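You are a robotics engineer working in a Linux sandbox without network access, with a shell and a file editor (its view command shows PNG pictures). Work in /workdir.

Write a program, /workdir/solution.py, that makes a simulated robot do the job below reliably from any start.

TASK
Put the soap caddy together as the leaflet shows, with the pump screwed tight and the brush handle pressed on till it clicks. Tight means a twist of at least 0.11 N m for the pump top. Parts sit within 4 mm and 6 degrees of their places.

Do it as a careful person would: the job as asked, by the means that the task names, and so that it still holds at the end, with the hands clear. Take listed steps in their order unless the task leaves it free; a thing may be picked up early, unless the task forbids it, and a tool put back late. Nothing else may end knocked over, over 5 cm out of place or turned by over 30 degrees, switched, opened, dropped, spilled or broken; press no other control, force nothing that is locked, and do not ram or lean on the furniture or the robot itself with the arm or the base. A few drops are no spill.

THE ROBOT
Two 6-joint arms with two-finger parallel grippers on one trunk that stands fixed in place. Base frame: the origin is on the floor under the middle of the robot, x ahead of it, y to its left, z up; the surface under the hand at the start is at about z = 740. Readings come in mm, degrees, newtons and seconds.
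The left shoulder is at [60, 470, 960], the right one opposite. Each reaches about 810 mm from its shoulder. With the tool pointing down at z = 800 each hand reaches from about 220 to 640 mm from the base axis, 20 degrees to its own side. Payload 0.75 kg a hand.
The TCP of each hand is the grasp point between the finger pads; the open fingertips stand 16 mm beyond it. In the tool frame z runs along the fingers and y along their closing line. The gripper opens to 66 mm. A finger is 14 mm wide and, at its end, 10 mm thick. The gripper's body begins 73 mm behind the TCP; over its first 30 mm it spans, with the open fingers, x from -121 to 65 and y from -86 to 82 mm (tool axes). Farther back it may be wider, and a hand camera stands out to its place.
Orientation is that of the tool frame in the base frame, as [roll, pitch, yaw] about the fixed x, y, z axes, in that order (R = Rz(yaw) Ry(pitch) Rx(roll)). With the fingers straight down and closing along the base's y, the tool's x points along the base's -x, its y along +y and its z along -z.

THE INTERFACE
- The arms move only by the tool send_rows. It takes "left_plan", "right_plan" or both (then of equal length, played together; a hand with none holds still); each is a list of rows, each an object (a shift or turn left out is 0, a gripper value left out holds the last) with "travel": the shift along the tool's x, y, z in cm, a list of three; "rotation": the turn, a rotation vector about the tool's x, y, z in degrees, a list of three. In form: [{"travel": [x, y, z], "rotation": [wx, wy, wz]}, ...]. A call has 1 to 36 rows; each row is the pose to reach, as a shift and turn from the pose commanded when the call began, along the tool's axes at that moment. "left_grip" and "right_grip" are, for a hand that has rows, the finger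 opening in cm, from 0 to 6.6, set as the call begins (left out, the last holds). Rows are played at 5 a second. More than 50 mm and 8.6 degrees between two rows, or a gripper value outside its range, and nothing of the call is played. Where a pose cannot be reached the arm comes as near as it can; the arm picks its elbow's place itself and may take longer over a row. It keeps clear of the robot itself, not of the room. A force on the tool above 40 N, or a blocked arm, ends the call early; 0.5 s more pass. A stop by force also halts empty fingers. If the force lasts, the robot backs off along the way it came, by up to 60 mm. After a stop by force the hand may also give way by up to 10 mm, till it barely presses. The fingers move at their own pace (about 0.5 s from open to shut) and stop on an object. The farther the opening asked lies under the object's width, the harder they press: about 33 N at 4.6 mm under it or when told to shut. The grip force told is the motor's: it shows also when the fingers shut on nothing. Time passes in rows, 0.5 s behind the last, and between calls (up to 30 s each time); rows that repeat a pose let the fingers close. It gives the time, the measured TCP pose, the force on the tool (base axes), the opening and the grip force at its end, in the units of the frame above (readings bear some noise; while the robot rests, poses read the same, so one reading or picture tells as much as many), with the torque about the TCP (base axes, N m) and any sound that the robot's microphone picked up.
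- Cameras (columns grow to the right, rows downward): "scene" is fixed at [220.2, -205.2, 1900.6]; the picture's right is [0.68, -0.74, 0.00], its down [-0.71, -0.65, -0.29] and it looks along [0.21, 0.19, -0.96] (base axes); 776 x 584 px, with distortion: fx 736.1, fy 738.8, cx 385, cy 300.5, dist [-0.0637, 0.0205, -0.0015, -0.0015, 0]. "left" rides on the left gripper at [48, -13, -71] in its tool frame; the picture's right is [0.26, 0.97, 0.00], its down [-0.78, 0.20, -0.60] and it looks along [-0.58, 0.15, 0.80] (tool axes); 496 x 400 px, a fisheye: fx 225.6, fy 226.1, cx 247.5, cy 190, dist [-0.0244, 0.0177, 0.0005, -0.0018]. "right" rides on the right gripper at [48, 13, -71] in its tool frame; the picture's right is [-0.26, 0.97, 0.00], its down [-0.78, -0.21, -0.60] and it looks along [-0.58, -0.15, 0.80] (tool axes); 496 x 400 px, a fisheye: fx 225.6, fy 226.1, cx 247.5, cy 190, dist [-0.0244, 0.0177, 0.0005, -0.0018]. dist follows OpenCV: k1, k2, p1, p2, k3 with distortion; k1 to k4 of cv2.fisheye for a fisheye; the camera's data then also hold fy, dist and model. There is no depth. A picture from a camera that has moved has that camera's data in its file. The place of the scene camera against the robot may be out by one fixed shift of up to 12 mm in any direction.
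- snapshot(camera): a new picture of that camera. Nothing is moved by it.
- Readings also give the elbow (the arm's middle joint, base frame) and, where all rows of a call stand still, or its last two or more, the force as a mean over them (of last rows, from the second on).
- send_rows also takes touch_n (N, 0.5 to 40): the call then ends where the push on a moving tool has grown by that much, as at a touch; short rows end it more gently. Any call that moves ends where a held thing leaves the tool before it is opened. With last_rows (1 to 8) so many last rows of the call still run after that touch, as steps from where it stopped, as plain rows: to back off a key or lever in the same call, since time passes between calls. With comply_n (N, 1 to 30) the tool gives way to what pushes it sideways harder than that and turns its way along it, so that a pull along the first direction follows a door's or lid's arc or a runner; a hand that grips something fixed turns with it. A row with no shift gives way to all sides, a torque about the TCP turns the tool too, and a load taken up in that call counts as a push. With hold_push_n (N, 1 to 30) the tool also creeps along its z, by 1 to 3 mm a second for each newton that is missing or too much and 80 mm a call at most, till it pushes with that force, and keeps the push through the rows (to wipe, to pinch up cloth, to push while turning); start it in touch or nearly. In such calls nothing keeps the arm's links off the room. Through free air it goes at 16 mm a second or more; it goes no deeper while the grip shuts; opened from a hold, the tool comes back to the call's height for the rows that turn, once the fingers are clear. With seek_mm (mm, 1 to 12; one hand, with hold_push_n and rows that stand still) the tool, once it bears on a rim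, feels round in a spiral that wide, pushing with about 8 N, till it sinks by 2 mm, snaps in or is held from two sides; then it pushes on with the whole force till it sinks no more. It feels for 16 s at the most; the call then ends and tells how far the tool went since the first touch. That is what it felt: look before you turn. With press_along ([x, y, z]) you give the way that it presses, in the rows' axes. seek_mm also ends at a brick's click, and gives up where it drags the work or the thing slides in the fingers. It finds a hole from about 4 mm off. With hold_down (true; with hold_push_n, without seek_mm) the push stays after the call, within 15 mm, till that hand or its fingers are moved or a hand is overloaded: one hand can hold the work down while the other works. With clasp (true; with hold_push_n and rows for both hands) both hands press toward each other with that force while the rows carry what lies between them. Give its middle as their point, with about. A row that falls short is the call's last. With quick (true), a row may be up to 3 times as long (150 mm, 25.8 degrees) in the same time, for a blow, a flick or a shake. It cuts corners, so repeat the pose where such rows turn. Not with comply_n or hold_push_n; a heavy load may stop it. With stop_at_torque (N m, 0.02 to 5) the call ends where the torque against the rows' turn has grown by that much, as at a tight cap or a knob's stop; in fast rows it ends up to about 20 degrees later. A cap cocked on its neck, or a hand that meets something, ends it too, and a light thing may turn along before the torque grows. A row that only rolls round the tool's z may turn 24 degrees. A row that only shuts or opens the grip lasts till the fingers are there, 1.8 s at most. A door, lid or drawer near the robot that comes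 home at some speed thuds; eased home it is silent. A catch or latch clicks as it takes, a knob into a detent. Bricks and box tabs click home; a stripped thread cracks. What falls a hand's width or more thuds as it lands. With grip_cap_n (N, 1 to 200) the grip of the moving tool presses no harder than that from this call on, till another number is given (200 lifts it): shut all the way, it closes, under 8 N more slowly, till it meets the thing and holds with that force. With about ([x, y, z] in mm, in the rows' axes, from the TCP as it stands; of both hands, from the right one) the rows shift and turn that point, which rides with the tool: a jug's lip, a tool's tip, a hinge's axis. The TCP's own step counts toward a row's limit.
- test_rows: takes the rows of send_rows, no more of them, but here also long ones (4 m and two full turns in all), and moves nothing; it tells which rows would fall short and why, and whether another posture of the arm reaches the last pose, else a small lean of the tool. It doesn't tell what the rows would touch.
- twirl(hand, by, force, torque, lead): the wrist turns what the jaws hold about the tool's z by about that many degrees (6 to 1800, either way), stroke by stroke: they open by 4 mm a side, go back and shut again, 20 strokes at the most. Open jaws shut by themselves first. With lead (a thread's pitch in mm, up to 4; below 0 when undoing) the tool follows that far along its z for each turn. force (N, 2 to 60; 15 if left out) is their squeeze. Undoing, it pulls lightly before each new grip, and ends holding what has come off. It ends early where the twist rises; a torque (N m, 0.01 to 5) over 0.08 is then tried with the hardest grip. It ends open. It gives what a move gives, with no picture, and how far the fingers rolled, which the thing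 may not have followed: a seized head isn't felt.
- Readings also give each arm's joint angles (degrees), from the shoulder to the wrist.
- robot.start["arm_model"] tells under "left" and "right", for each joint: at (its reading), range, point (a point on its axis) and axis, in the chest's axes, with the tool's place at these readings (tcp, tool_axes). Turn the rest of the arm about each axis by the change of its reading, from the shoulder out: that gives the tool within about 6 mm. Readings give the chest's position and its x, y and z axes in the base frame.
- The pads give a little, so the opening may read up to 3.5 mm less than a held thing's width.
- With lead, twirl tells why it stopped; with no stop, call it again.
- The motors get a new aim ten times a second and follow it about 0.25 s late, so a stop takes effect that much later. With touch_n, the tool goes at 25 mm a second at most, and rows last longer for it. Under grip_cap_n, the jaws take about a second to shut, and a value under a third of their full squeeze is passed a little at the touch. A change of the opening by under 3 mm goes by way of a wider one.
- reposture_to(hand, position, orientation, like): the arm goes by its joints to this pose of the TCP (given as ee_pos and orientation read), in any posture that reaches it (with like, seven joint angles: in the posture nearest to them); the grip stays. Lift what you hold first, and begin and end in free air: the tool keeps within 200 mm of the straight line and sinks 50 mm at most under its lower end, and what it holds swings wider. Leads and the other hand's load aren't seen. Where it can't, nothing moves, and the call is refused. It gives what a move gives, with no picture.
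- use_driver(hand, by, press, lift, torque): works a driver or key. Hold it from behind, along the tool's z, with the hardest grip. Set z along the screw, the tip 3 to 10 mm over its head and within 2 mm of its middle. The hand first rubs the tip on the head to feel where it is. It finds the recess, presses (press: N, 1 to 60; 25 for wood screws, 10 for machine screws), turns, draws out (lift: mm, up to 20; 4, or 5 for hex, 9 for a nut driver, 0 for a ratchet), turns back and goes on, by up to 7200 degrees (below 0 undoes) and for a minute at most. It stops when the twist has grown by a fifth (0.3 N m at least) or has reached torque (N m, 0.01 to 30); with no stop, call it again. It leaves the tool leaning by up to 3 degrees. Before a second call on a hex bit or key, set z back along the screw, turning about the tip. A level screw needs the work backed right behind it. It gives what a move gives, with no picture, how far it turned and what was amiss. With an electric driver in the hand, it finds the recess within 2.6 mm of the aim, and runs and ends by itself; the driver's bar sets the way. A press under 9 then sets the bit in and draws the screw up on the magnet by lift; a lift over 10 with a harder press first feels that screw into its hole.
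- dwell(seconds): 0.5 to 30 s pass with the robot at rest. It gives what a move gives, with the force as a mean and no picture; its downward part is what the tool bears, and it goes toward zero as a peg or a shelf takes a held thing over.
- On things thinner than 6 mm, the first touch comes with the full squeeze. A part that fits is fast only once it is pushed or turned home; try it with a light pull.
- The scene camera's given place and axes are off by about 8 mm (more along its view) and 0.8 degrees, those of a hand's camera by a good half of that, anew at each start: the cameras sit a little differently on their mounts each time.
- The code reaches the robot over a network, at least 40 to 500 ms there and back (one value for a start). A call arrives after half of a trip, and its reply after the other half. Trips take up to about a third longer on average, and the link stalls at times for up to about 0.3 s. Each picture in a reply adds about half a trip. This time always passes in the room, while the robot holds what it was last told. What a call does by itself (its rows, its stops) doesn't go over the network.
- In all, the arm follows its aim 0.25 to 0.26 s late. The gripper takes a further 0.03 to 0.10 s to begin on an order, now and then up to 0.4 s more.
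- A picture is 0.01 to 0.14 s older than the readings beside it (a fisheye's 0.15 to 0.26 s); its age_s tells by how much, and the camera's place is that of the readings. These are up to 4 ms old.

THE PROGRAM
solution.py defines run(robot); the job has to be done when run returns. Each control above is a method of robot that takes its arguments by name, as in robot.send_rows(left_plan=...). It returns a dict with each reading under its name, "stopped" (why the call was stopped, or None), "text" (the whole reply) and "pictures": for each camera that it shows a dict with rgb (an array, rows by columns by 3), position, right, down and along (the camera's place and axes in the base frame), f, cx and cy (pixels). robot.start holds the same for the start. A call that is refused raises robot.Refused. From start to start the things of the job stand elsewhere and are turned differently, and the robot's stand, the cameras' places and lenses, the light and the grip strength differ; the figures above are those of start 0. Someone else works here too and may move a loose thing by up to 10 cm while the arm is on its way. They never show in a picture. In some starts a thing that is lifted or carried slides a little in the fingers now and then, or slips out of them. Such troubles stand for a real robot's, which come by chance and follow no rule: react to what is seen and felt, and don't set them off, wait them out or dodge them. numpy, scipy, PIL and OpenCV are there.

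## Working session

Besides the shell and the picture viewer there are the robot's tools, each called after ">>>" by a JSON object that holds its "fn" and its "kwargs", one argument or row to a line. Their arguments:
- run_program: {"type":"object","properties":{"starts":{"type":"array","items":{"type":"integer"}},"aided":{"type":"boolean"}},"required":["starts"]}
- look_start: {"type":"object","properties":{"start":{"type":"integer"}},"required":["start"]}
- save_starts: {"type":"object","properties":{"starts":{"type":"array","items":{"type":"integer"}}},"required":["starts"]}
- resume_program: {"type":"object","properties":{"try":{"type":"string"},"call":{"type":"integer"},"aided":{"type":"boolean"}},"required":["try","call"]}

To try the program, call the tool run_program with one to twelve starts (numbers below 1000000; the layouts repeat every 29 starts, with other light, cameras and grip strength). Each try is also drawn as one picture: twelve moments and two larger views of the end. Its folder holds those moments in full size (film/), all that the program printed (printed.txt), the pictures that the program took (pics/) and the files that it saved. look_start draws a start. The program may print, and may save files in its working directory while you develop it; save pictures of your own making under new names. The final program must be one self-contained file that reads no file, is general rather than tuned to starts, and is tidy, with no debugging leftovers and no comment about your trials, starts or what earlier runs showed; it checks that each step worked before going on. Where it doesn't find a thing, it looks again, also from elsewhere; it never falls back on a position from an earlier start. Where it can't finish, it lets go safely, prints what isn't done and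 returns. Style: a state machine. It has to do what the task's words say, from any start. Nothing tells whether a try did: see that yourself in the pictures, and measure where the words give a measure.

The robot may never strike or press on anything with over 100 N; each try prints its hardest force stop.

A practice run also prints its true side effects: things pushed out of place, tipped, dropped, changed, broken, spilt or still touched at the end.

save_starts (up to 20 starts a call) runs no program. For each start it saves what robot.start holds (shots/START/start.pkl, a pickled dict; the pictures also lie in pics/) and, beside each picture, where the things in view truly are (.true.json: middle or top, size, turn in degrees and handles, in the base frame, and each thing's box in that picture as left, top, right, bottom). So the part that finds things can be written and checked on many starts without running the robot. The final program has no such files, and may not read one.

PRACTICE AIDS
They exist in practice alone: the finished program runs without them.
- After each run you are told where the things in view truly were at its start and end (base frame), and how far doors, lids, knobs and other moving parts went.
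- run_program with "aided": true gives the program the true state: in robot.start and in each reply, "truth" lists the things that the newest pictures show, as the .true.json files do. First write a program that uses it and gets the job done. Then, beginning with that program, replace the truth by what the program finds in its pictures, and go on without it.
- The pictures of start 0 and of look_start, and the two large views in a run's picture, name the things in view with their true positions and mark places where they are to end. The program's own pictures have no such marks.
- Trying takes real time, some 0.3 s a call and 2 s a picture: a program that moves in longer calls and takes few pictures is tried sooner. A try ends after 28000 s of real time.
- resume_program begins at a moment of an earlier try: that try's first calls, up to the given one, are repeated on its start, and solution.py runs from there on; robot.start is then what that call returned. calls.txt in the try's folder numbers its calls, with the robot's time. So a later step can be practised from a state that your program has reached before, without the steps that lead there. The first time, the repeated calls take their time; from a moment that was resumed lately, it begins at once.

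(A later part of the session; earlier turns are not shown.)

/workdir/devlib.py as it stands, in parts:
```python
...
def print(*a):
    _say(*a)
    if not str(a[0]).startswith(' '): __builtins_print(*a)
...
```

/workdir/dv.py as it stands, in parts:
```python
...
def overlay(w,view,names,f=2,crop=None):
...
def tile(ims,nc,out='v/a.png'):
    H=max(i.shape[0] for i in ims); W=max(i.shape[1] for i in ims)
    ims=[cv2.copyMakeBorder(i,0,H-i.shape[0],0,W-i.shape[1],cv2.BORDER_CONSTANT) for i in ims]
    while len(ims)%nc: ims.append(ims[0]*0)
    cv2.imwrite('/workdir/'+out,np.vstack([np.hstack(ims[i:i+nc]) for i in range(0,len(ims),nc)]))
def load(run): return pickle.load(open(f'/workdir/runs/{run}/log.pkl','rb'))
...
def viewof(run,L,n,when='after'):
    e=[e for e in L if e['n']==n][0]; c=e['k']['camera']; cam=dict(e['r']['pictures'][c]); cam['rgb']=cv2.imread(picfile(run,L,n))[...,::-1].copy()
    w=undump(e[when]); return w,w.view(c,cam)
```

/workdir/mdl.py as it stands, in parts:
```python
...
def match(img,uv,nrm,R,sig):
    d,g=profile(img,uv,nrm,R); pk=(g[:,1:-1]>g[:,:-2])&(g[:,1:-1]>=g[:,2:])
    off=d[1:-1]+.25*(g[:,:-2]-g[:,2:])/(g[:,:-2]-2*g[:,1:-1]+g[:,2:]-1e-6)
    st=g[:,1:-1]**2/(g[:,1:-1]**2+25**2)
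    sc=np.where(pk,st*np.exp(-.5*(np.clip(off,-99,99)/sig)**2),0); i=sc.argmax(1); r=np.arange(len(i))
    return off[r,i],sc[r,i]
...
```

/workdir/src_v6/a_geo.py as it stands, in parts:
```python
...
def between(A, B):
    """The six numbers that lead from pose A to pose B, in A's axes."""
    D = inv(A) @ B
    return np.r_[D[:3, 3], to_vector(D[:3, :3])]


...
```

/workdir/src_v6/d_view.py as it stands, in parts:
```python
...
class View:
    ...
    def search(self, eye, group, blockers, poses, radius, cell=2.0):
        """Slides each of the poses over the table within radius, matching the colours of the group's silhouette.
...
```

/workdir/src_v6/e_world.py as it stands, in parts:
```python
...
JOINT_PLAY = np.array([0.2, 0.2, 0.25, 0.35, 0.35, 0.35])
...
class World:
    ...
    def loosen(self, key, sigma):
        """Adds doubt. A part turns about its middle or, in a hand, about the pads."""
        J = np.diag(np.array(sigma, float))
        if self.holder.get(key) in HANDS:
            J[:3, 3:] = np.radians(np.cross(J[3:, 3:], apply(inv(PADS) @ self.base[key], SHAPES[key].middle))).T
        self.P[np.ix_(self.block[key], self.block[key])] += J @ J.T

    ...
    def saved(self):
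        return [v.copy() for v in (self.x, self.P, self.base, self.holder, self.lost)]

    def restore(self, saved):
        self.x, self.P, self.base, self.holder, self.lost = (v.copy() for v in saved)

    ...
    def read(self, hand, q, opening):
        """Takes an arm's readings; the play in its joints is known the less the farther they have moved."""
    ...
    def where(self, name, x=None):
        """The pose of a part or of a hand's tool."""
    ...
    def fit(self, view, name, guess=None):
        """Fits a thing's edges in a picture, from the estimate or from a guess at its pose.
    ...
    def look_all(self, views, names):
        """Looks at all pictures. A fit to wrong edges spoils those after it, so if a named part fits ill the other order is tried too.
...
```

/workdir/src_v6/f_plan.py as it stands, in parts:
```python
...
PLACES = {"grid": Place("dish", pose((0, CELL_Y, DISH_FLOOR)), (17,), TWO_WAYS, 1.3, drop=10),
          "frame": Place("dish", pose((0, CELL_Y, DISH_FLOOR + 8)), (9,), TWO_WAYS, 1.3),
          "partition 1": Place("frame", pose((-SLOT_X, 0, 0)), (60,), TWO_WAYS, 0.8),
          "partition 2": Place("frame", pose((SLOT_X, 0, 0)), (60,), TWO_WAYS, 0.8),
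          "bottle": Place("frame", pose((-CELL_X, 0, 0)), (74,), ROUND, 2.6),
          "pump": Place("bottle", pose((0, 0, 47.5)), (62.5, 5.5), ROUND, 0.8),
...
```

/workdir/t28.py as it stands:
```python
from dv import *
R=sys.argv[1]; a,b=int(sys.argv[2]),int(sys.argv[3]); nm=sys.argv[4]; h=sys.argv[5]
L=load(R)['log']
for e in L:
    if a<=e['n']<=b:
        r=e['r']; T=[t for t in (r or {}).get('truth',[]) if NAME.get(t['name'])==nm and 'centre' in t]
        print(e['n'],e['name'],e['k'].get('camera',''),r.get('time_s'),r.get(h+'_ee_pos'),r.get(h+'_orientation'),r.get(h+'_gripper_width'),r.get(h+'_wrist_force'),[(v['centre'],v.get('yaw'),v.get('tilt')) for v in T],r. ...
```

```bash
cd /workdir; export OMP_NUM_THREADS=1 OPENBLAS_NUM_THREADS=1; sed -n '/^351 choose/,/^359 seek/p' runs/043_start194/trace.txt | cut -c1-220; sed -n '/^285 press/,/^298 seek/p' runs/043_start194/trace.txt | cut -c1-220; python t28.py 043_start194 345 360 pump right | cut -c1-220; cat devlib.py
```

```text
351 choose pump t=980 real=1912
352 approach pump t=980 real=1939 right cost 2.1 z [ 0.5 -0.1 -0.9] at [-3.1  0.8 71.6] w 29.5 to bottle False
   look 355 right 0.5s pump 0.57/2 rail 0.98/0 bottle 0.33/0
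   adopt pump [0.57] [0. 0. 0. 0. 0. 0.]
   adopt pump [0.57] [0. 0. 0. 0. 0. 0.]
In approach: the pump isn't where it should be
355 recover pump t=1004 real=1959
359 choose pump t=1011 real=1964
359 seek pump t=1011 real=1964
285 press pump t=641 real=1297
   look 287 right 0.7s pump 0.83/2 p1 0.50/5 bottle 0.51/5 frame 0.55/4
   look 288 left 1.2s dish 0.92/0 frame 0.80/1 pump 0.68/0 stand 0.78/0 rail 0.94/0
  pressed [-1.6  1.2  2.5  0.7  1.1  0. ] [-0.5, -1.4, 9.4] 0
288 release pump t=643 real=1305
292 check pump t=650 real=1317
   look 293 right 0.8s pump 0.44/3 frame 0.94/3 p1 0.69/1 bottle 0.98/8
   look 294 left 1.0s pump 0.37/3 dish 0.87/0 frame 0.78/1 stand 0.72/0 rail 0.94/0 bottle 0.62/0
   look 294 left 0.8s pump 0.37/1 dish 0.88/0 frame 0.78/1 stand 0.72/0 rail 0.94/0
   look 293 right 0.7s pump 0.44/3 frame 0.94/3 p1 1.00/16 bottle 0.96/1
   adopt pump [0.44] [0. 0. 0. 0. 0. 0.]
   adopt pump [0.4, 0.49, 0.47, 0.54, 0.52] [0. 0. 0. 0. 0. 0.]
   adopt pump [0.43] [-0.1  0.1 -0.  -0.   0.   0. ]
   adopt pump [0.68, 0.38, 0.43, 0.32, 0.44, 0.0] [-0.1  0.1 -0.  -0.   0.   0. ]
   adopt pump [0.41] [-0.1  0.1 -0.  -0.   0.   0. ]
In check: the pump isn't where it should be
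294 recover pump t=650 real=1339
298 choose pump t=670 real=1357
298 seek pump t=670 real=1357
345 snapshot left None None None None None [([418.0, 100.0, 861.0], 70.0, 21)] 
346 send_rows  960.8 [292.3, -150.3, 810.9] [-178.0, 50.4, -28.2] 65.8 [0.2, 0.0, 0.4] [([418.0, 100.0, 861.0], 70.0, 21)] 
347 snapshot left None None None None None [([418.0, 100.0, 861.0], 70.0, 21)] 
348 send_rows  973.7 [292.2, -150.5, 810.1] [-178.1, 50.4, -28.3] 65.8 [-0.2, 0.5, 0.9] [([418.0, 100.0, 861.0], 70.0, 21)] 
349 send_rows  979.9 [420.7, 34.3, 984.2] [-143.8, -16.9, -11.6] 65.8 [0.5, -0.1, 1.8] [([415.0, 100.0, 860.0], 71.0, 21)] 
350 snapshot left None None None None None [([415.0, 100.0, 860.0], 71.0, 21)] 
351 snapshot right None None None None None [([415.0, 99.0, 860.0], 71.0, 21)] 
352 snapshot scene None None None None None [([414.0, 99.0, 860.0], 71.0, 22)] 
353 send_rows  999.7 [419.1, 33.5, 978.6] [-144.3, -16.7, -11.4] 65.8 [0.3, -0.3, 0.5] [([416.0, 99.0, 859.0], 72.0, 21)] 
354 send_rows  1003.8 [403.0, 61.2, 973.2] [-162.9, 46.2, -71.0] 65.8 [-4.3, -3.9, -0.4] [([416.0, 99.0, 859.0], 72.0, 21)] 
355 snapshot right None None None None None [([416.0, 99.0, 859.0], 72.0, 21)] 
356 dwell  1007.0 [403.3, 61.4, 973.5] [-162.9, 46.3, -70.9] 65.8 [-1.9, -2.4, 0.6] [([416.0, 99.0, 859.0], 72.0, 21)] 
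357 send_rows  1007.8 [402.5, 61.4, 973.4] [-163.1, 46.3, -70.9] 65.8 [0.4, 0.7, -0.3] [([416.0, 99.0, 859.0], 72.0, 21)] 
358 send_rows  1008.6 [402.3, 61.4, 973.9] [-163.1, 46.3, -70.8] 65.8 [1.1, 0.9, 0.6] [([416.0, 99.0, 859.0], 72.0, 21)] 
359 send_rows  1010.6 [399.3, 32.0, 1001.0] [-163.2, 46.3, -70.8] 65.8 [4.1, 5.2, 0.5] [([416.0, 99.0, 859.0], 72.0, 21)] 
360 send_rows  1016.8 [296.1, -468.4, 976.9] [179.0, -0.9, -179.0] 65.8 [0.0, -1.0, 2.3] [([416.0, 99.0, 859.0], 72.0, 21)] 

# ======== development harness
import pickle as _pickle, time as _time, os as _os, io as _io, json as _json, traceback as _tb
np.set_printoptions(precision=1,suppress=True,linewidth=200)
_NAME={'bamboo grid':'grid','brush handle':'handle','brush head':'head','caddy frame':'frame','cloth rail':'rail','drip dish':'dish','parts stand':'stand','pump top':'pump','soap bottle':'bottle','bamboo partition':'partition'}
class _P(_pickle.Pickler):
    def persistent_id(s,o):
        if isinstance(o,type) and globals().get(o.__name__) is o and o.__name__!='Rotation': return o.__name__
        if isinstance(o,Recorder): return '_robot'
        if isinstance(o,View): return 'view:'+_keep(o)
class _U(_pickle.Unpickler):
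    def persistent_load(s,n):
        if n.startswith('view:'): v=View.__new__(View); v.__dict__=_undump(open(n[5:],'rb').read()); return v
        return globals().get(n)
def _keep(v):
    if not hasattr(v,'file'): v.file=_os.path.abspath('first_view.pkl'); open(v.file,'wb').write(_dump(v.__dict__))
    return v.file
def _dump(o): f=_io.BytesIO(); _P(f).dump(o); return f.getvalue()
def _undump(b): return _U(_io.BytesIO(b)).load()
def _light(r):
    r=dict(r); r['pictures']={c:{k:v for k,v in p.items() if k!='rgb'} for c,p in r.get('pictures',{}).items()}; return r
class Recorder:
    def __init__(s,robot):
        s._r=robot; s.start=robot.start; s.Refused=robot.Refused; s.log=[]; s.n=0; s.truth={}; s.spent={}
    def __getattr__(s,name):
        f=getattr(s._r,name)
        def g(**k):
            s.n+=1
            t=_time.time()
            try: r=f(**k); s.spent[name]=s.spent.get(name,0)+_time.time()-t
            except s.Refused as e:
                s.log.append(dict(n=s.n,name=name,k=k,r=None,err=str(e))); raise
            s.log.append(dict(n=s.n,name=name,k=k,r=_light(r)))
            if name=='snapshot': s.rgb=r['pictures'][k['camera']]['rgb']
            return r
        return g
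def _hook(job):
    look=World.look; W=job.world
    def l(self,view,first=()):
        before=_dump(self); t=_time.time(); seen=look(self,view,first); e=next(e for e in _robot.log[::-1] if e['name']=='snapshot' and e['k']['camera']==view.camera)
        e.update(before=before,after=_dump(self),first=first,notes=self.notes)
        _say(f'   look {e["n"]} {view.camera} {_time.time()-t:.1f}s '+' '.join(n.replace('partition ','p') for n in self.notes)); return seen
    World.look=l
def _say(*a):
    with open('trace.txt','a') as f: __builtins_print(*a,file=f)
import builtins as _b
__builtins_print=_b.print
def print(*a):
    _say(*a)
    if not str(a[0]).startswith(' '): __builtins_print(*a)
def run(robot):
    global _robot
    _robot=Recorder(robot); cfg=_json.load(open('/workdir/dev.json')); t0=_time.time(); _os.makedirs('ck',exist_ok=True)
    if cfg.get('resume'):
        job,state,_robot.n=_undump(open(cfg['resume'],'rb').read()); state=cfg.get('state') or state; job.rig.take(robot.start); job.planner.home={h:job.planner.parking(h) for h in HANDS}; job.world.lost=cfg.get('lost',job.world.lost)
    else: job,state=Job(_robot),cfg.get('state','survey')
    job.todo=cfg.get('todo',job.todo)
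    if cfg.get('skip'): job.todo=[n for n in job.todo if n not in cfg['skip']]
    _hook(job)
    def wrap(name):
        f=getattr(Job,name)
        def g(self):
            self.rig.reading=_light(self.rig.reading); self.planner.note=self.world.last=None
            open(f'ck/{_robot.n:03d}_{name}.pkl','wb').write(_dump((self,name,_robot.n)))
            _say(f'{_robot.n} {name} {self.name} t={self.rig.reading["time_s"]:.0f} real={_time.time()-t0:.0f}'+(f' {self.leg.hand} cost {self.leg.cost:.1f} z {self.leg.grip.tool[:3,2]} at {self.leg.grip.tool[:3,3]} w {self.leg.grip.width} to {self.leg.place.holder} {bool(self.leg.then)}' if name=='approach' else ''))
            if [name,self.todo[0] if self.todo else None]==cfg.get('until'): return None
            return f(self)
        g.__name__=name; setattr(Job,name,g)
    for n in STATES: wrap(n)
    try: job.run(globals()[state](job) if state.startswith('exp') else getattr(job,state))
    except Exception: __builtins_print(_tb.format_exc()[-300:]); _say(_tb.format_exc())
    finally: job.rig.reading=_light(job.rig.reading); job.planner.note=job.world.last=None; open(f'ck/{_robot.n:03d}_zend.pkl','wb').write(_dump((job,'choose',_robot.n))); _pickle.dump(dict(start=_light(robot.start),log=_robot.log),open('log.pkl','wb')); __builtins_print('calls',_robot.n,'real',round(_time.time()-t0),{k:round(v) for k,v in _robot.spent.items()},_time.strftime('%X'),'MB',__import__('resource').getrusage(0).ru_maxrss//1024,'cpu',round(_time.process_time()))
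STATES=[n for n,f in vars(Job).items() if callable(f) and f.__code__.co_argcount==1 and f.__code__.co_firstlineno>=Job.survey.__code__.co_firstlineno and n not in('first_roll','take_collar','askew')]
```

```bash
cd /workdir; export OMP_NUM_THREADS=1 OPENBLAS_NUM_THREADS=1; cat > t32.py <<'EOF'
import glob,re,sys
for f in sorted(glob.glob('runs/0[34][0-9]_start*/trace.txt')):
    if int(f[5:8])<37: continue
    L=open(f).read().split('\n'); st=None; out=[]
    for i,l in enumerate(L):
        m=re.match(r'(\d+) (\w+) (\w+( \d)?) t=',l)
        if m: st=(m[2],m[3])
        if st and st[1]==sys.argv[1] and l.startswith('  pressed'):
            # last hover looks
            k=i
            while k>0 and not L[k].startswith('  hover'): k-=1
            looks=[]
            k-=1
            while L[k].startswith('   '):
                if L[k].startswith('   look'): looks.append(L[k])
                k-=1
            sh=[(re.search(r'look \d+ (\w)',x)[1],(re.search(sys.argv[1]+r' ([\d.]+)',x) or [0,'-'])[1],(re.search(sys.argv[2]+r' ([\d.]+)',x) or [0,'-'])[1]) for x in looks[::-1]]
            print(f[5:-10],re.sub(r'\s+',' ',l[10:l.index(']')+1]),' '.join(f'{a}:{b}/{c}' for a,b,c in sh))
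EOF
python t32.py pump bottle; grep -n "def seated" -A14 src/f_plan.py; grep -n "^PLACES" -B6 -A16 src/f_plan.py
```

```text
037_start117 [-0.6 -0.9 -0. -1.1 0.1 0. ] r:0.86/0.74 l:0.77/0.73
037_start123 [0.3 0.7 0.9 0.4 0.4 0. ] r:0.90/0.69 l:0.84/-
037_start125 [ 0.2 0.4 0.2 -0.2 0.4 -0. ] r:0.89/0.91 l:0.80/0.79
037_start127 [ 0.5 -3.5 1.3 -0.6 0.3 -0. ] l:0.96/0.64 r:0.76/0.82
037_start129 [ 1. 0.9 1. 1.1 -0.7 0. ] r:0.83/0.86 l:0.71/0.86
037_start79 [ 1.1 -0.3 0.7 0. 0.2 -0. ] r:0.97/0.83 l:0.82/0.75
037_start86 [-2.4 -0.2 1.2 0.4 0.3 -0. ] r:0.81/0.88 l:0.68/-
038_start124 [-1.2 -0.1 0.1 0.5 -0.3 -0. ] r:0.87/0.67 l:0.88/0.85
038_start79 [ 1.4 -0. 0.8 0.4 -0.6 0. ] r:0.91/0.84 l:0.83/0.75
039_start159 [ 1.3 0.2 0.6 0. -0.3 0. ] r:0.90/0.80 l:0.73/0.78
039_start160 [ 2.3 1.1 1.5 0.9 -1.2 0. ] r:0.81/0.63 l:0.58/0.69
039_start161 [-0.8 0.4 -0.1 -0.1 -0.7 0. ] l:0.85/- r:0.75/0.87
039_start162 [ 0.2 0.9 0. -0.1 0.2 -0. ] l:0.82/0.61 r:0.83/0.88
039_start163 [0.2 2.3 0.8 0.5 0.2 0. ] l:0.87/0.57 r:0.81/0.75
039_start165 [-0.9 0.6 0.8 -0. 0.3 0. ] r:0.96/0.78 l:0.88/0.80
039_start167 [ 1. -0.2 1.5 -0.8 -0.3 0. ] r:0.74/0.82 l:0.69/0.70
039_start169 [ 0. 0.3 0.5 -0.4 -0.1 0. ] r:0.90/0.83 l:0.85/0.88
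039_start170 [ 1.4 -0. 1.7 -0.3 -1.3 0. ] l:0.85/0.71 r:0.74/0.88
039_start171 [-0.3 0.3 0.9 0.2 0.2 0. ] l:0.85/0.69 r:0.77/0.73
040_start116 [ 0.5 -1.8 0.8 -0. 0.2 -0. ] l:0.89/0.73 r:0.77/0.79
040_start124 [-0.2 0.5 -0. 0.4 -0.1 -0. ] r:0.84/0.65 l:0.90/0.91
040_start172 [ 0.2 0.8 0.7 0.8 -2. -0. ] r:0.84/0.74 l:0.93/0.88
040_start174 [ 0.5 -0.6 0.2 -0.2 0. -0. ] l:0.91/0.82 r:0.76/-
040_start175 [-0.8 -1.2 0.5 -1. 0.2 0. ] r:0.91/0.66 l:0.85/0.75
040_start176 [-0.3 -0.5 0.9 -0.6 -0. 0. ] r:0.79/0.79 l:0.75/0.80
040_start31 [-0.4 -1.1 0.5 -0.3 0.2 -0. ] r:0.86/0.84 l:0.67/0.71
041_start173 [-0.3 -0.2 0.5 -0.6 2. 0. ] r:0.87/0.92 l:0.72/- l:0.71/- r:0.86/0.89
041_start177 [ 0.5 0.1 0.9 0.4 -0.6 0. ] r:0.81/0.80 l:0.73/- l:0.72/- r:0.77/0.80
041_start178 [ 1.8 -0.1 1.1 0.2 0.2 -0. ] r:0.82/0.70 l:0.70/0.65 l:0.69/0.66 r:0.81/0.71
041_start179 [-0.9 -0.1 0.1 -0.3 0.5 0. ] r:0.86/0.80 l:0.74/0.84 l:0.72/0.84 r:0.84/0.80
041_start180 [-0.9 0.3 1.6 0.1 0.4 0. ] l:0.85/0.65 r:0.87/-
041_start182 [-0.8 -0.6 0.5 0.9 -0.3 -0. ] r:0.90/0.72 l:0.91/-
041_start5156 [ 1.3 0.3 0.1 -0. -0. -0. ] r:0.91/0.91 l:0.92/-
041_start57 [-1.2 0. 1. -0.2 1.2 0. ] r:0.87/0.76 l:0.71/0.85 l:0.72/0.89 r:0.87/0.60
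041_start81 [-0.6 -0.9 0.5 -0.7 0.2 0. ] l:0.95/0.70 r:0.89/-
042_start181 [ 0.1 0.2 0.5 0.3 -0.4 -0. ] r:0.91/0.82 l:0.93/-
042_start183 [ 0.2 0.1 1. -0.2 0.2 0. ] r:0.82/0.78 l:0.83/- l:0.85/- r:0.80/0.76
042_start184 [-0.2 0.2 0.1 0. -0.1 -0. ] l:0.86/0.74 r:0.65/- r:0.65/- l:0.86/0.70
042_start185 [ 1.1 -1.7 1.6 -0.7 -0.4 0. ] l:0.93/0.64 r:0.83/0.77 r:0.72/0.70 l:0.94/0.65
042_start186 [0. 0.3 0.7 0.3 0.4 0. ] r:0.94/0.72 l:0.92/-
042_start187 [ 0.9 -0.4 0. -0.3 -0.9 -0. ] r:0.83/0.79 l:0.78/0.89 l:0.77/0.91 r:0.86/0.77
042_start188 [ 1.2 0.6 0.4 0.4 -0.3 0. ] r:0.83/0.73 l:0.64/- l:0.66/- r:0.83/0.74
042_start189 [ 2.4 0.7 3.1 1.2 -1.7 0. ] r:0.86/0.78 l:0.70/0.85 l:0.75/0.84 r:0.87/0.38
042_start189 [ 0.7 0.2 0. 0.3 -1.1 -0. ] r:0.88/0.85 l:0.98/0.90
042_start190 [ 0.1 0.3 -0.4 -0.1 0.2 0. ] l:0.95/- r:0.73/- r:0.83/- l:0.95/-
043_start191 [-0.4 2.4 0.5 1.4 0.4 0. ] l:0.88/0.62 r:0.86/0.87
043_start192 [ 0.2 0.2 1.7 0.9 -0.4 0. ] l:0.88/0.52 r:0.70/- r:0.71/- l:0.88/0.50
043_start193 [ 1.8 -0.6 0.2 -0.6 -1. 0. ] l:0.96/0.71 r:0.59/- r:0.60/- l:0.96/0.69
043_start194 [-1.6 1.2 2.5 0.7 1.1 0. ] r:0.86/0.35 l:0.43/0.67 l:0.71/0.79 r:0.87/0.32
043_start195 [ 1.1 -0.4 -0.2 -0.1 -0.6 -0. ] r:0.91/0.86 l:0.83/- l:0.87/- r:0.96/0.84
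043_start196 [0.8 0.9 0.3 0.9 0.6 0. ] r:0.83/0.89 l:0.73/0.63 l:0.73/0.60 r:0.84/0.89
043_start197 [ 0.5 0.2 0.8 -0.2 -0.4 -0. ] r:0.83/0.90 l:0.96/- l:0.97/- r:0.83/0.89
043_start198 [ 0.3 0.4 0.7 -0.4 0.5 -0. ] r:0.94/0.88 l:0.85/-
043_start199 [ 1.7 0.4 1. 0.6 -1. 0. ] l:0.91/0.62 r:0.61/- r:0.61/- l:0.91/0.62
043_start200 [ 0.3 -0. 0.2 0. 0.6 0. ] l:0.91/0.78 r:0.77/0.80 r:0.77/0.80 l:0.90/0.77
189:    def seated(self, name):
190-        """Whether a part is down in its guides; beside them or on top of them it would be farther off."""
191-        place, miss, corners = PLACES[name], self.miss(name), SHAPES[name].corners
192-        tipped = (corners @ from_vector(miss[3:])[2] - corners[:, 2]).max()
193-        return norm(miss[:2]) < place.play + 4.5 and -14 < miss[2] < place.drop - max(0, tipped - 2.5) and norm(miss[3:]) < 7
194-
195-    def settle(self, name):
196-        """Enters a seated part as resting in its place."""
197-        world, place, miss = self.world, PLACES[name], self.miss(name)
198-        M = world.where(name) if place.turns == ROUND else self.goal(place) @ nudge(miss)
199-        world.put(name, M, place.holder, [1, 1, 1, 1, 1, 3 if place.turns == ROUND else 0.6])
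200-        seat = place.seat @ pose(R=rot_z(heading((inv(self.goal(place)) @ M)[:3, 0]) * (place.turns == ROUND)))
201-        lean = 0.3 if name in ("grid", "frame", "bottle", "head") else 2
202-        world.expect(name, seat, [place.play + 0.5, place.play + 0.5, 20 if name == "pump" else 0.3, lean, lean, 20])
203-
77-
78-    def turned(self, angle):
79-        return self._replace(seat=self.seat @ pose(R=rot_z(angle)))
80-
81-
82-ROUND, TWO_WAYS = tuple(range(0, 360, 15)), (0, 180)
83:PLACES = {"grid": Place("dish", pose((0, CELL_Y, DISH_FLOOR)), (17,), TWO_WAYS, 1.3, drop=10),
84-          "frame": Place("dish", pose((0, CELL_Y, DISH_FLOOR + 8)), (9,), TWO_WAYS, 1.3),
85-          "partition 1": Place("frame", pose((-SLOT_X, 0, 0)), (60,), TWO_WAYS, 0.8),
86-          "partition 2": Place("frame", pose((SLOT_X, 0, 0)), (60,), TWO_WAYS, 0.8),
87-          "bottle": Place("frame", pose((-CELL_X, 0, 0)), (74,), ROUND, 2.6),
88-          "pump": Place("bottle", pose((0, 0, 47.5)), (62.5, 5.5), ROUND, 0.8),
89-          "head": Place("frame", pose((CELL_X, 0, 0)), (60,), ROUND, 3.0),
90-          "handle": Place("head", pose((0, 0, 32.1)), (10,), ROUND, 0.3, 25),
91-          "rail": Place("dish", pose((0, SOCKET_Y, DISH_FLOOR)), (26,), TWO_WAYS, 0.8, 12)}
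92-
93-
94-# ---------------------------------------------------------------- planning
95-
96-def block(low, high, berth):
97-    s = Shape(berth)
98-    s.box(GROUND, low, high, 0)
99-    s.points = s.done().corners
```

```bash
cd /workdir; export OMP_NUM_THREADS=1 OPENBLAS_NUM_THREADS=1; grep -n "look" runs/042_start189/trace.txt | grep -B3 -A1 "bottle 0.38" | cut -c1-150; cat > t33.py <<'EOF'
from dv import *
R=sys.argv[1]; L=load(R)['log']; a,b=int(sys.argv[2]),int(sys.argv[3]); name=sys.argv[4].replace('_',' '); holder=PLACES[name].holder
_,va=viewof(R,L,a,'before'); w,vb=viewof(R,L,b,'before'); hand=va.camera
s=w.saved(); ims=[]
for f in (0,2,4):
    w.restore(s); w.loosen((hand,'play'),f*JOINT_PLAY)
    seen,named=w.look_all([va,vb],(holder,name))
    print(f,{k:np.round(v,2) for k,v in named.items()},between(w.where(holder)@PLACES[name].seat,w.where(name))[:3], w.where(holder)[:3,:3]@between(w.where(holder)@PLACES[name].seat,w.where(name))[:3])
    ims+=[overlay(w,v,[m for m in w.base if m!='leaflet'],1.3) for v in (va,vb)]
tile(ims[::2]+ims[1::2],3)
EOF
python t33.py 043_start194 280 281 pump
```

```text
267:   look 269 right 1.0s pump 0.86/0 bottle 0.78/9 p1 0.96/4
268:   look 270 left 1.0s pump 0.70/1 dish 0.98/0 frame 0.97/0 rail 0.97/0 stand 0.90/0 bottle 0.85/0
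269:   look 270 left 1.1s pump 0.75/1 dish 0.98/0 frame 0.97/0 rail 0.97/0 stand 0.91/0 bottle 0.84/0 grid 0.99/0
270:   look 269 right 0.5s pump 0.87/0 bottle 0.38/0 p1 0.48/1
275:   look 273 right 0.5s pump 0.86/2 p1 0.47/2 bottle 0.52/1
0 {'bottle': array([0.83, 0.76]), 'pump': array([0.86, 0.66])} [-4.49 -3.37 11.87] [-3.26  4.56 11.87]
2 {'bottle': array([0.83, 0.77]), 'pump': array([0.86, 0.67])} [-4.37 -3.54 11.79] [-3.45  4.45 11.79]
4 {'bottle': array([0.84, 0.75]), 'pump': array([0.86, 0.64])} [-4.57 -3.19 11.73] [-3.09  4.64 11.72]
```

View /workdir/v/a.png

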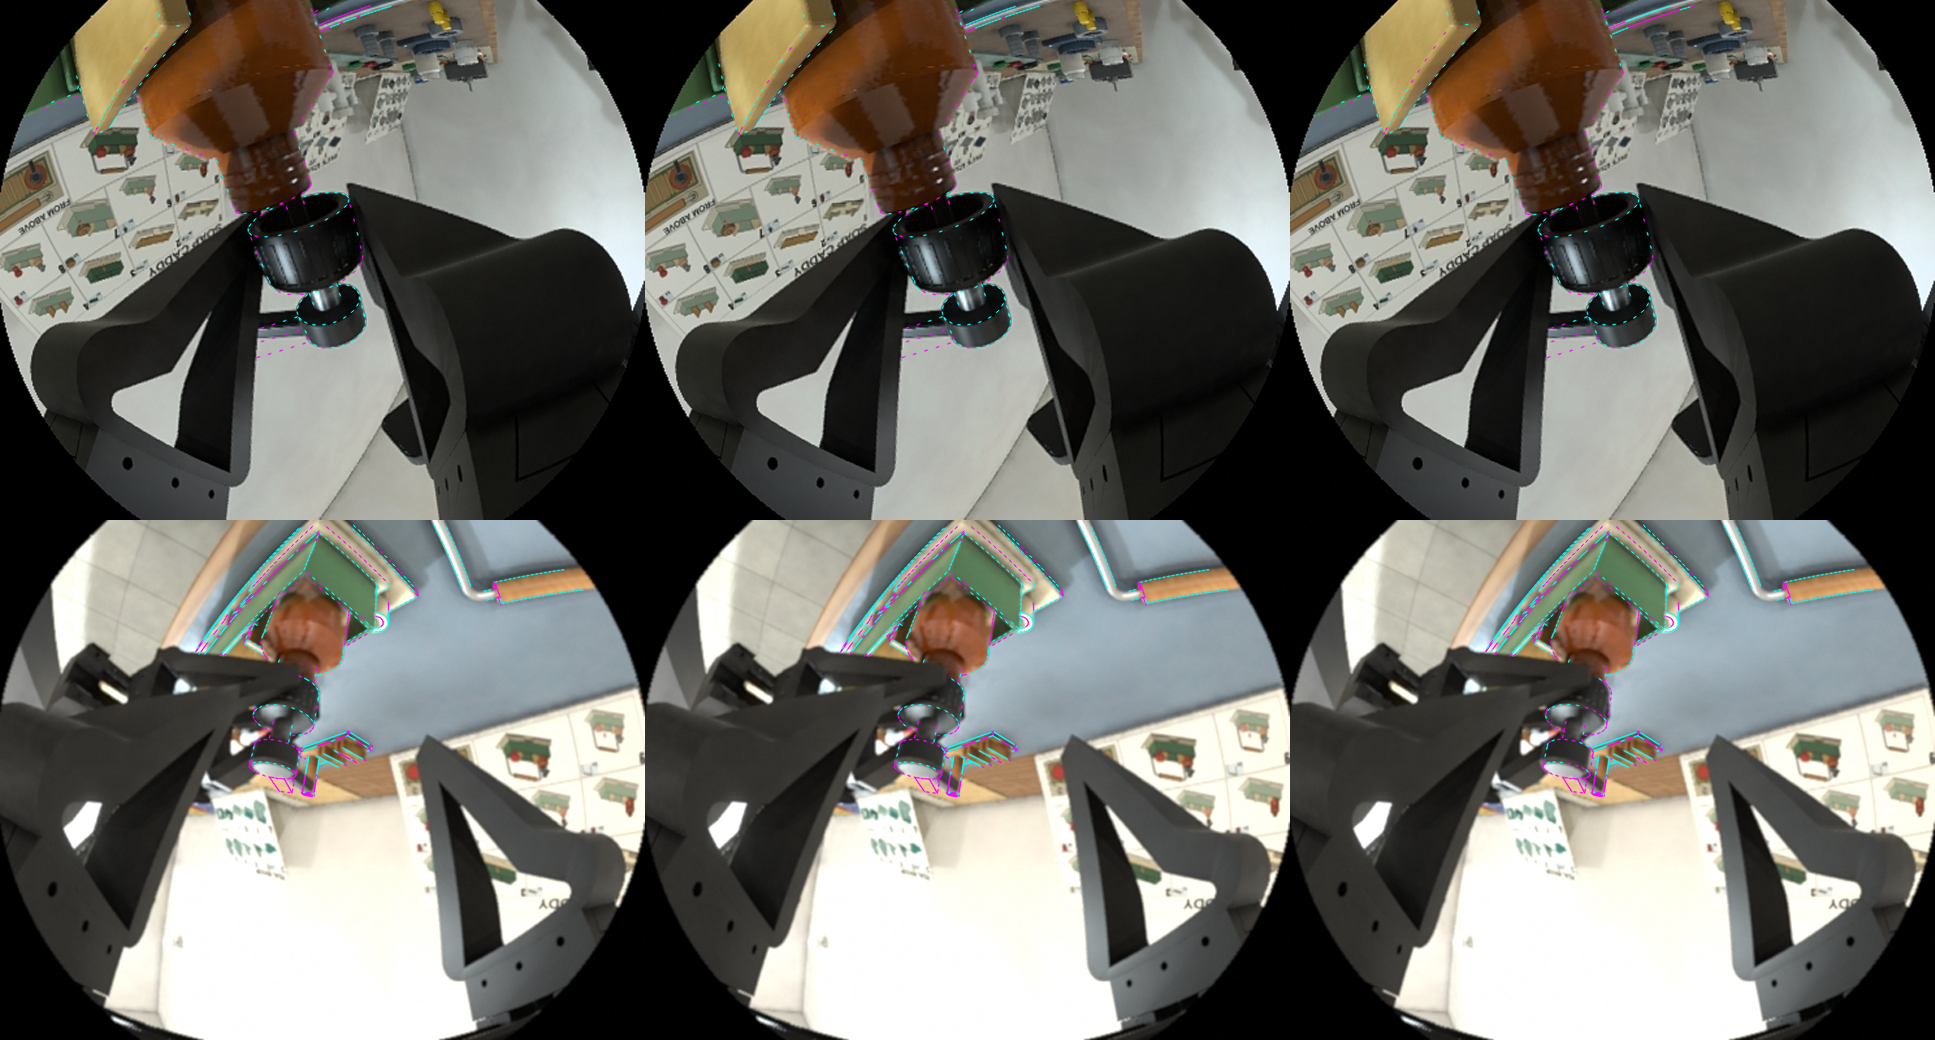

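```bash
cd /workdir; export OMP_NUM_THREADS=1 OPENBLAS_NUM_THREADS=1; cat > t34.py <<'EOF'
from dv import *
R=sys.argv[1]; L=load(R)['log']; a,b=int(sys.argv[2]),int(sys.argv[3]); name=sys.argv[4].replace('_',' '); holder=PLACES[name].holder
_,va=viewof(R,L,a,'before'); w,vb=viewof(R,L,b,'before'); hand=va.camera
s=w.saved()
for names,f in (((name,),0),((holder,name),0),((holder,name),3)):
  for seed in range(4):
    w.restore(s); w.random=np.random.default_rng(seed); w.loosen((hand,'play'),f*JOINT_PLAY)
    seen,named=w.look_all([va,vb],names)
    print(names,f,{k:np.round(v,2) for k,v in named.items()},w.where(holder)[:3,:3]@between(w.where(holder)@PLACES[name].seat,w.where(name))[:3], round(w.fit(va,holder)[0],2))
EOF
python t34.py 043_start194 280 281 pump > /tmp/a.txt & python t34.py 042_start189 269 270 pump; wait; cat /tmp/a.txt;  sed -n 255,300p runs/042_start189/trace.txt | cut -c1-150
```

```text
('pump',) 0 {'pump': array([0.87, 0.75])} [ 0.05 -0.37  9.54] 0.38
('pump',) 0 {'pump': array([0.87, 0.74])} [-1.22  1.82 10.81] 0.66
('pump',) 0 {'pump': array([0.87, 0.74])} [ 0.04 -0.35  9.58] 0.38
('pump',) 0 {'pump': array([0.87, 0.74])} [ 0.04 -0.36  9.57] 0.38
('bottle', 'pump') 0 {'bottle': array([0.77, 0.84]), 'pump': array([0.86, 0.7 ])} [-1.02  3.31 12.53] 0.75
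('bottle', 'pump') 0 {'bottle': array([0.77, 0.83]), 'pump': array([0.86, 0.7 ])} [-1.01  3.31 12.53] 0.74
('bottle', 'pump') 0 {'bottle': array([0.77, 0.84]), 'pump': array([0.86, 0.69])} [-1.01  3.31 12.52] 0.75
('bottle', 'pump') 0 {'bottle': array([0.77, 0.84]), 'pump': array([0.86, 0.7 ])} [-1.01  3.33 12.54] 0.75
('bottle', 'pump') 3 {'bottle': array([0.6 , 0.85]), 'pump': array([0.86, 0.68])} [-1.37  3.51 12.94] 0.74
('bottle', 'pump') 3 {'bottle': array([0.6 , 0.85]), 'pump': array([0.86, 0.67])} [-1.38  3.46 12.95] 0.74
('bottle', 'pump') 3 {'bottle': array([0.77, 0.85]), 'pump': array([0.86, 0.76])} [-1.03  2.39 11.97] 0.77
('bottle', 'pump') 3 {'bottle': array([0.61, 0.85]), 'pump': array([0.86, 0.68])} [-1.39  3.47 12.94] 0.73
('pump',) 0 {'pump': array([0.88, 0.72])} [-0.6  -0.55  8.42] 0.33
('pump',) 0 {'pump': array([0.87, 0.71])} [-0.59 -0.55  8.42] 0.33
('pump',) 0 {'pump': array([0.87, 0.7 ])} [-0.58 -0.53  8.45] 0.35
('pump',) 0 {'pump': array([0.87, 0.72])} [-0.63 -0.55  8.4 ] 0.33
('bottle', 'pump') 0 {'bottle': array([0.83, 0.75]), 'pump': array([0.86, 0.66])} [-3.36  4.44 11.82] 0.81
('bottle', 'pump') 0 {'bottle': array([0.83, 0.77]), 'pump': array([0.86, 0.67])} [-3.28  4.53 11.79] 0.84
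('bottle', 'pump') 0 {'bottle': array([0.83, 0.75]), 'pump': array([0.86, 0.66])} [-3.35  4.44 11.82] 0.85
('bottle', 'pump') 0 {'bottle': array([0.83, 0.76]), 'pump': array([0.86, 0.67])} [-3.2   4.57 11.87] 0.81
('bottle', 'pump') 3 {'bottle': array([0.83, 0.78]), 'pump': array([0.86, 0.66])} [-3.18  4.56 11.82] 0.83
('bottle', 'pump') 3 {'bottle': array([0.83, 0.78]), 'pump': array([0.86, 0.66])} [-3.23  4.56 11.77] 0.82
('bottle', 'pump') 3 {'bottle': array([0.83, 0.76]), 'pump': array([0.86, 0.64])} [-3.07  4.64 11.73] 0.83
('bottle', 'pump') 3 {'bottle': array([0.83, 0.75]), 'pump': array([0.86, 0.65])} [-3.05  4.68 11.74] 0.84
   look 259 right 0.2s pump 0.92/0
   look 260 left 1.0s pump 0.91/1 dish 0.98/1 frame 0.95/1 rail 0.97/0 bottle 0.85/0 stand 0.96/0 grid 0.94/0
  hover [ 0.2  1.3 65.4  0.1 -0.1  0. ] [0.4 0.8 0.4 0.4 0.3 3.1]
    arrive [ 0.5  1.2 -0.4] [-0.   2.4 -2.8 -0.2 -0.4 -0.3]
    arrive [ 0.3 -0.8 -0.3] [ 0.6 -0.   2.3  4.8 -3.8 -5.2]
    arrive [ 0.2  1.1 -0.2] [ 0.3  1.9 -2.3  0.3 -0.4  0.1]
    arrive [ 1.3 -0.5 -0.3] [-2.5  0.4 -0.2 -6.  -0.   3.4]
  settled [ 0.9 -1.1 65.2 -0.1 -0.   0. ]
  lowered 48.5 [-0.2 -0.3 47.9  0.3 -0.1  0. ]
  lowered 35.8 [ 0.4  1.  35.5  0.1 -0.   0. ]
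  lowered 23.2 [-0.8  1.6 23.1 -0.2  0.   0. ]
  lowered 10.5 [ 0.2 -0.2 10.9  0.   0.  -0. ]
   look 269 right 1.0s pump 0.86/0 bottle 0.78/9 p1 0.96/4
   look 270 left 1.0s pump 0.70/1 dish 0.98/0 frame 0.97/0 rail 0.97/0 stand 0.90/0 bottle 0.85/0
   look 270 left 1.1s pump 0.75/1 dish 0.98/0 frame 0.97/0 rail 0.97/0 stand 0.91/0 bottle 0.84/0 grid 0.99/0
   look 269 right 0.5s pump 0.87/0 bottle 0.38/0 p1 0.48/1
  hover [ 0.  -0.2  9.6 -0.1  0.2  0. ] [0.5 0.9 0.5 0.4 0.3 3. ]
  settled [ 0.  -0.2  9.6 -0.1  0.2  0. ]
  lowered -4.0 [ 2.1  0.5  3.6  0.7 -1.   0. ]
271 press pump t=664 real=1420
   look 273 right 0.5s pump 0.86/2 p1 0.47/2 bottle 0.52/1
   look 274 left 0.8s dish 0.97/1 frame 0.93/0 pump 0.74/2 rail 0.97/0 stand 0.89/0
  pressed [ 2.4  0.7  3.1  1.2 -1.7  0. ] [-0.2, -0.2, 8.0] 0
274 release pump t=666 real=1430
278 check pump t=674 real=1441
   look 279 right 0.7s pump 0.56/5 frame 1.00/8 p1 0.99/3 bottle 0.86/2
   look 280 left 0.9s pump 0.50/1 dish 0.97/0 frame 0.96/1 rail 0.98/0 stand 0.67/0 grid 0.98/0
   look 280 left 1.0s pump 0.49/1 dish 0.98/1 frame 0.96/1 rail 0.98/0 stand 0.66/0 grid 0.98/1
   look 279 right 1.6s pump 0.56/5 frame 1.00/8 p1 0.99/2 bottle 0.87/2
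   adopt pump [0.45] [0. 0. 0. 0. 0. 0.]
   adopt pump [0.5, 0.63, 0.53, 0.61, 0.57] [0. 0. 0. 0. 0. 0.]
   adopt pump [0.51] [-0.1  0.1 -0.   0.  -0.   0. ]
   adopt pump [0.47, 0.0, 0.0, 0.0, 0.0, 0.0] [-0.1  0.1 -0.   0.  -0.   0. ]
   adopt pump [0.51] [-0.1  0.1 -0.   0.  -0.   0. ]
In check: the pump isn't where it should be
280 recover pump t=674 real=1461
284 choose pump t=695 real=1479
284 seek pump t=695 real=1479
   look 289 left 0.8s frame 0.90/1 dish 0.94/1 bottle 0.56/1 rail 0.98/2 p2 0.99/0
   adopt pump [0.56, 0.7, 0.51, 0.83, 0.55, 0.48] [  8.3  -7.    2.9 -11.2   4.8  43.3]
289 choose pump t=722 real=1522
290 approach pump t=722 real=1532 right cost 1.3 z [ 0.5 -0.1 -0.9] at [-3.1  0.8 71.6] w 29.5 to bottle False
   look 293 right 0.7s pump 0.88/4 rail 1.00/2 frame 0.89/0 bottle 0.79/1 dish 0.99/2
   look 295 right 0.9s pump 0.77/2 frame 0.92/2 p1 0.91/1 bottle 0.73/1 dish 0.95/1 rail 1.00/0
   look 297 right 0.9s pump 0.80/1 frame 0.91/2 dish 0.93/1 p1 0.89/1 bottle 0.75/1 rail 1.00/0
297 grip pump t=752 real=1550
```

```bash
cd /workdir; export OMP_NUM_THREADS=1 OPENBLAS_NUM_THREADS=1; sed -n 60,80p src/f_plan.py; grep -n "def make_pump" -A25 src/b_shape.py || grep -n -i "pump" src/b_shape.py; grep -h "placed pump" runs/0[34][0-9]_*/trace.txt | tail -60 | awk '{$1="";$2="";print}' | tr '\n' ' '
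```

```text
GRIPS["partition 2"] = GRIPS["partition 1"]
SHALLOW_GRIPS = {"pump": [g for height, width, cost in ((66, 29.5, 2), (82, 9.2, 3), (46, 5, 3), (30, 5, 3.5))
                          for g in round_grips(height, width, 3.5, [u * a for u in SIDES for a in range(50, 131, 8)], cost, 8, 5)]}


class Place(NamedTuple):
    holder: object  # the part that takes it, or None for a pose in the base frame
    seat: np.ndarray  # its pose there
    gates: tuple = ()  # the heights over the seat at which it meets its guides
    turns: tuple = (0,)  # the turns about its own z that make no difference
    play: float = 0.0  # how far it can shift in its guides
    push: float = 5.0  # the newtons that take it home
    drop: float = 4.0  # from how high it falls home when let go

    @property
    def entry(self):
        return max(self.gates, default=0)

    def turned(self, angle):
        return self._replace(seat=self.seat @ pose(R=rot_z(angle)))

257:def pump_body():
286:          "head": head_shape(), "handle": handle_shape(), "rail": rail_shape(), "pump": with_nozzle(pump_body())}
287:NOZZLE, PUMP_BODY = with_nozzle(Shape()), pump_body().done()
  [ -22.4 229.5 -110.5 -110.5 19.9 78.6]   [-0. 0.3 0.9 0.3 0.3 0. ]   [ 247.4 15.7 -113.7 -44.5 101.4 78.7]   [ 0.4 -0.7 0.8 0.4 0.5 0. ]   [-0.2 1. -0.4 -0.6 0. -0. ]   [-208.7 39.6 -112. -73.1 82.3 77.8]   [ 1.2 0.2 0.1 0.3 -0. -0. ]   [-0. -0.1 0.9 0.6 -1.5 -0. ]   [ 245.5 182.7 -112.8 -76.6 79.7 77.8]   [ 0.6 -1.1 0.5 0.3 -0.8 -0. ]   [ 320.6 26.6 -112.7 58.4 99.6 82.4]   [-0.9 -1. 0.6 -0.6 0.4 -0. ]   [-253.8 184. -111.2 112. -18.5 81.2]   [ 0. -0.5 1.1 -0.7 0.2 -0. ]   [-234.6 185.7 -112.1 95.5 -59. 80.4]   [-0. -0.8 0.7 -0.7 -0.3 0. ]   [ 149.6 219.7 -112.8 111.6 17.3 79.9]   [0.1 0.1 0.3 0.8 0. 0. ]   [-212.7 -182.6 -113.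 -18.3 109.4 79.1]   [ 0.6 0.4 0.6 -1. -0.3 0. ]   [ 270.2 -43.9 -113. -19.6 108.8 75.5]   [ 0.4 0.4 0.9 0.6 -0.3 0. ]   [ 187.3 218.6 -113.1 80.9 -80. 82.3]   [ 0.4 0.1 0.4 -0.7 1.1 0. ]   [-178.4 2.7 -111.6 -4.4 110.4 79.5]   [-0.6 -0.6 1.6 -0.7 0.1 -0. ]   [-0.5 -1.6 0.9 0.2 -0.2 -0. ]   [ 1.4 0.7 0.1 0.2 0.3 -0. ]   [ 224.1 311.4 -112.2 -111.5 -12.5 78.8]   [-0.6 -0. 0.7 0.4 0.4 -0. ]   [ 44.6 -119.5 -111.4 75.4 85.4 80.6]   [-0.5 -0.7 0.5 -0.5 -0.3 0. ]   [-0.1 1.3 0.4 -0. -0.7 0. ]   [ 0.5 -0.1 0.6 -0.1 0.3 -0. ]   [-111.1 167.7 -111.8 69.9 86.5 77.6]   [-0.1 0.4 0.5 -0.8 -0. 0. ]   [ 0.6 -1.4 1.2 -0.3 -0.1 0. ]   [0.5 0.8 0.8 0.3 0.7 0. ]   [ -20. -143.2 -113.7 111.3 -12.3 79.9]   [-0.1 -0.1 0.5 0.6 -0.6 0. ]   [-109.3 -269.9 -113.1 -61.7 92.8 -78.3]   [ 0.9 0.6 0.1 0.1 0.9 -0. ]   [-204.1 -275.2 -111.7 -36.5 105. 78.3]   [ 1. 0.8 -0.2 0.2 -0.8 -0. ]   [-1.1 -0.2 -0.7 -1.2 -0.2 -0. ]   [ -77.1 91.7 -112.2 -63.7 90.6 77. ]   [-0.6 1.8 1. 0.5 0.5 0. ]   [ 15.4 132.5 -111.4 -109.2 -34.7 83.3]   [0.1 0.1 1.1 0.5 0.1 0. ]   [-192.9 55. -111.1 92.9 -64.9 80.9]   [ 1.9 -0.2 0.4 0.3 -0.4 0. ]   [ 1.2 -0.3 0.3 -0.4 0.1 0. ]   [ 130.1 168.5 -109.8 70.8 -86.9 80.2]   [ 0.6 1.1 0.6 1.8 0.6 -0. ]   [ 0.9 0.2 0.5 -0.9 -0.1 0. ]   [-0.5 -0.6 0.4 0.4 0.3 0. ]   [ -48.6 242.7 -111.1 -101.4 -49.3 80. ]   [ 1.9 2.1 0.4 0. -0.8 -0. ]   [ -9.5 137.8 -110.1 86.7 71.2 78.4]   [-0.3 0.3 0.5 -0.2 0.4 0. ] 
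```

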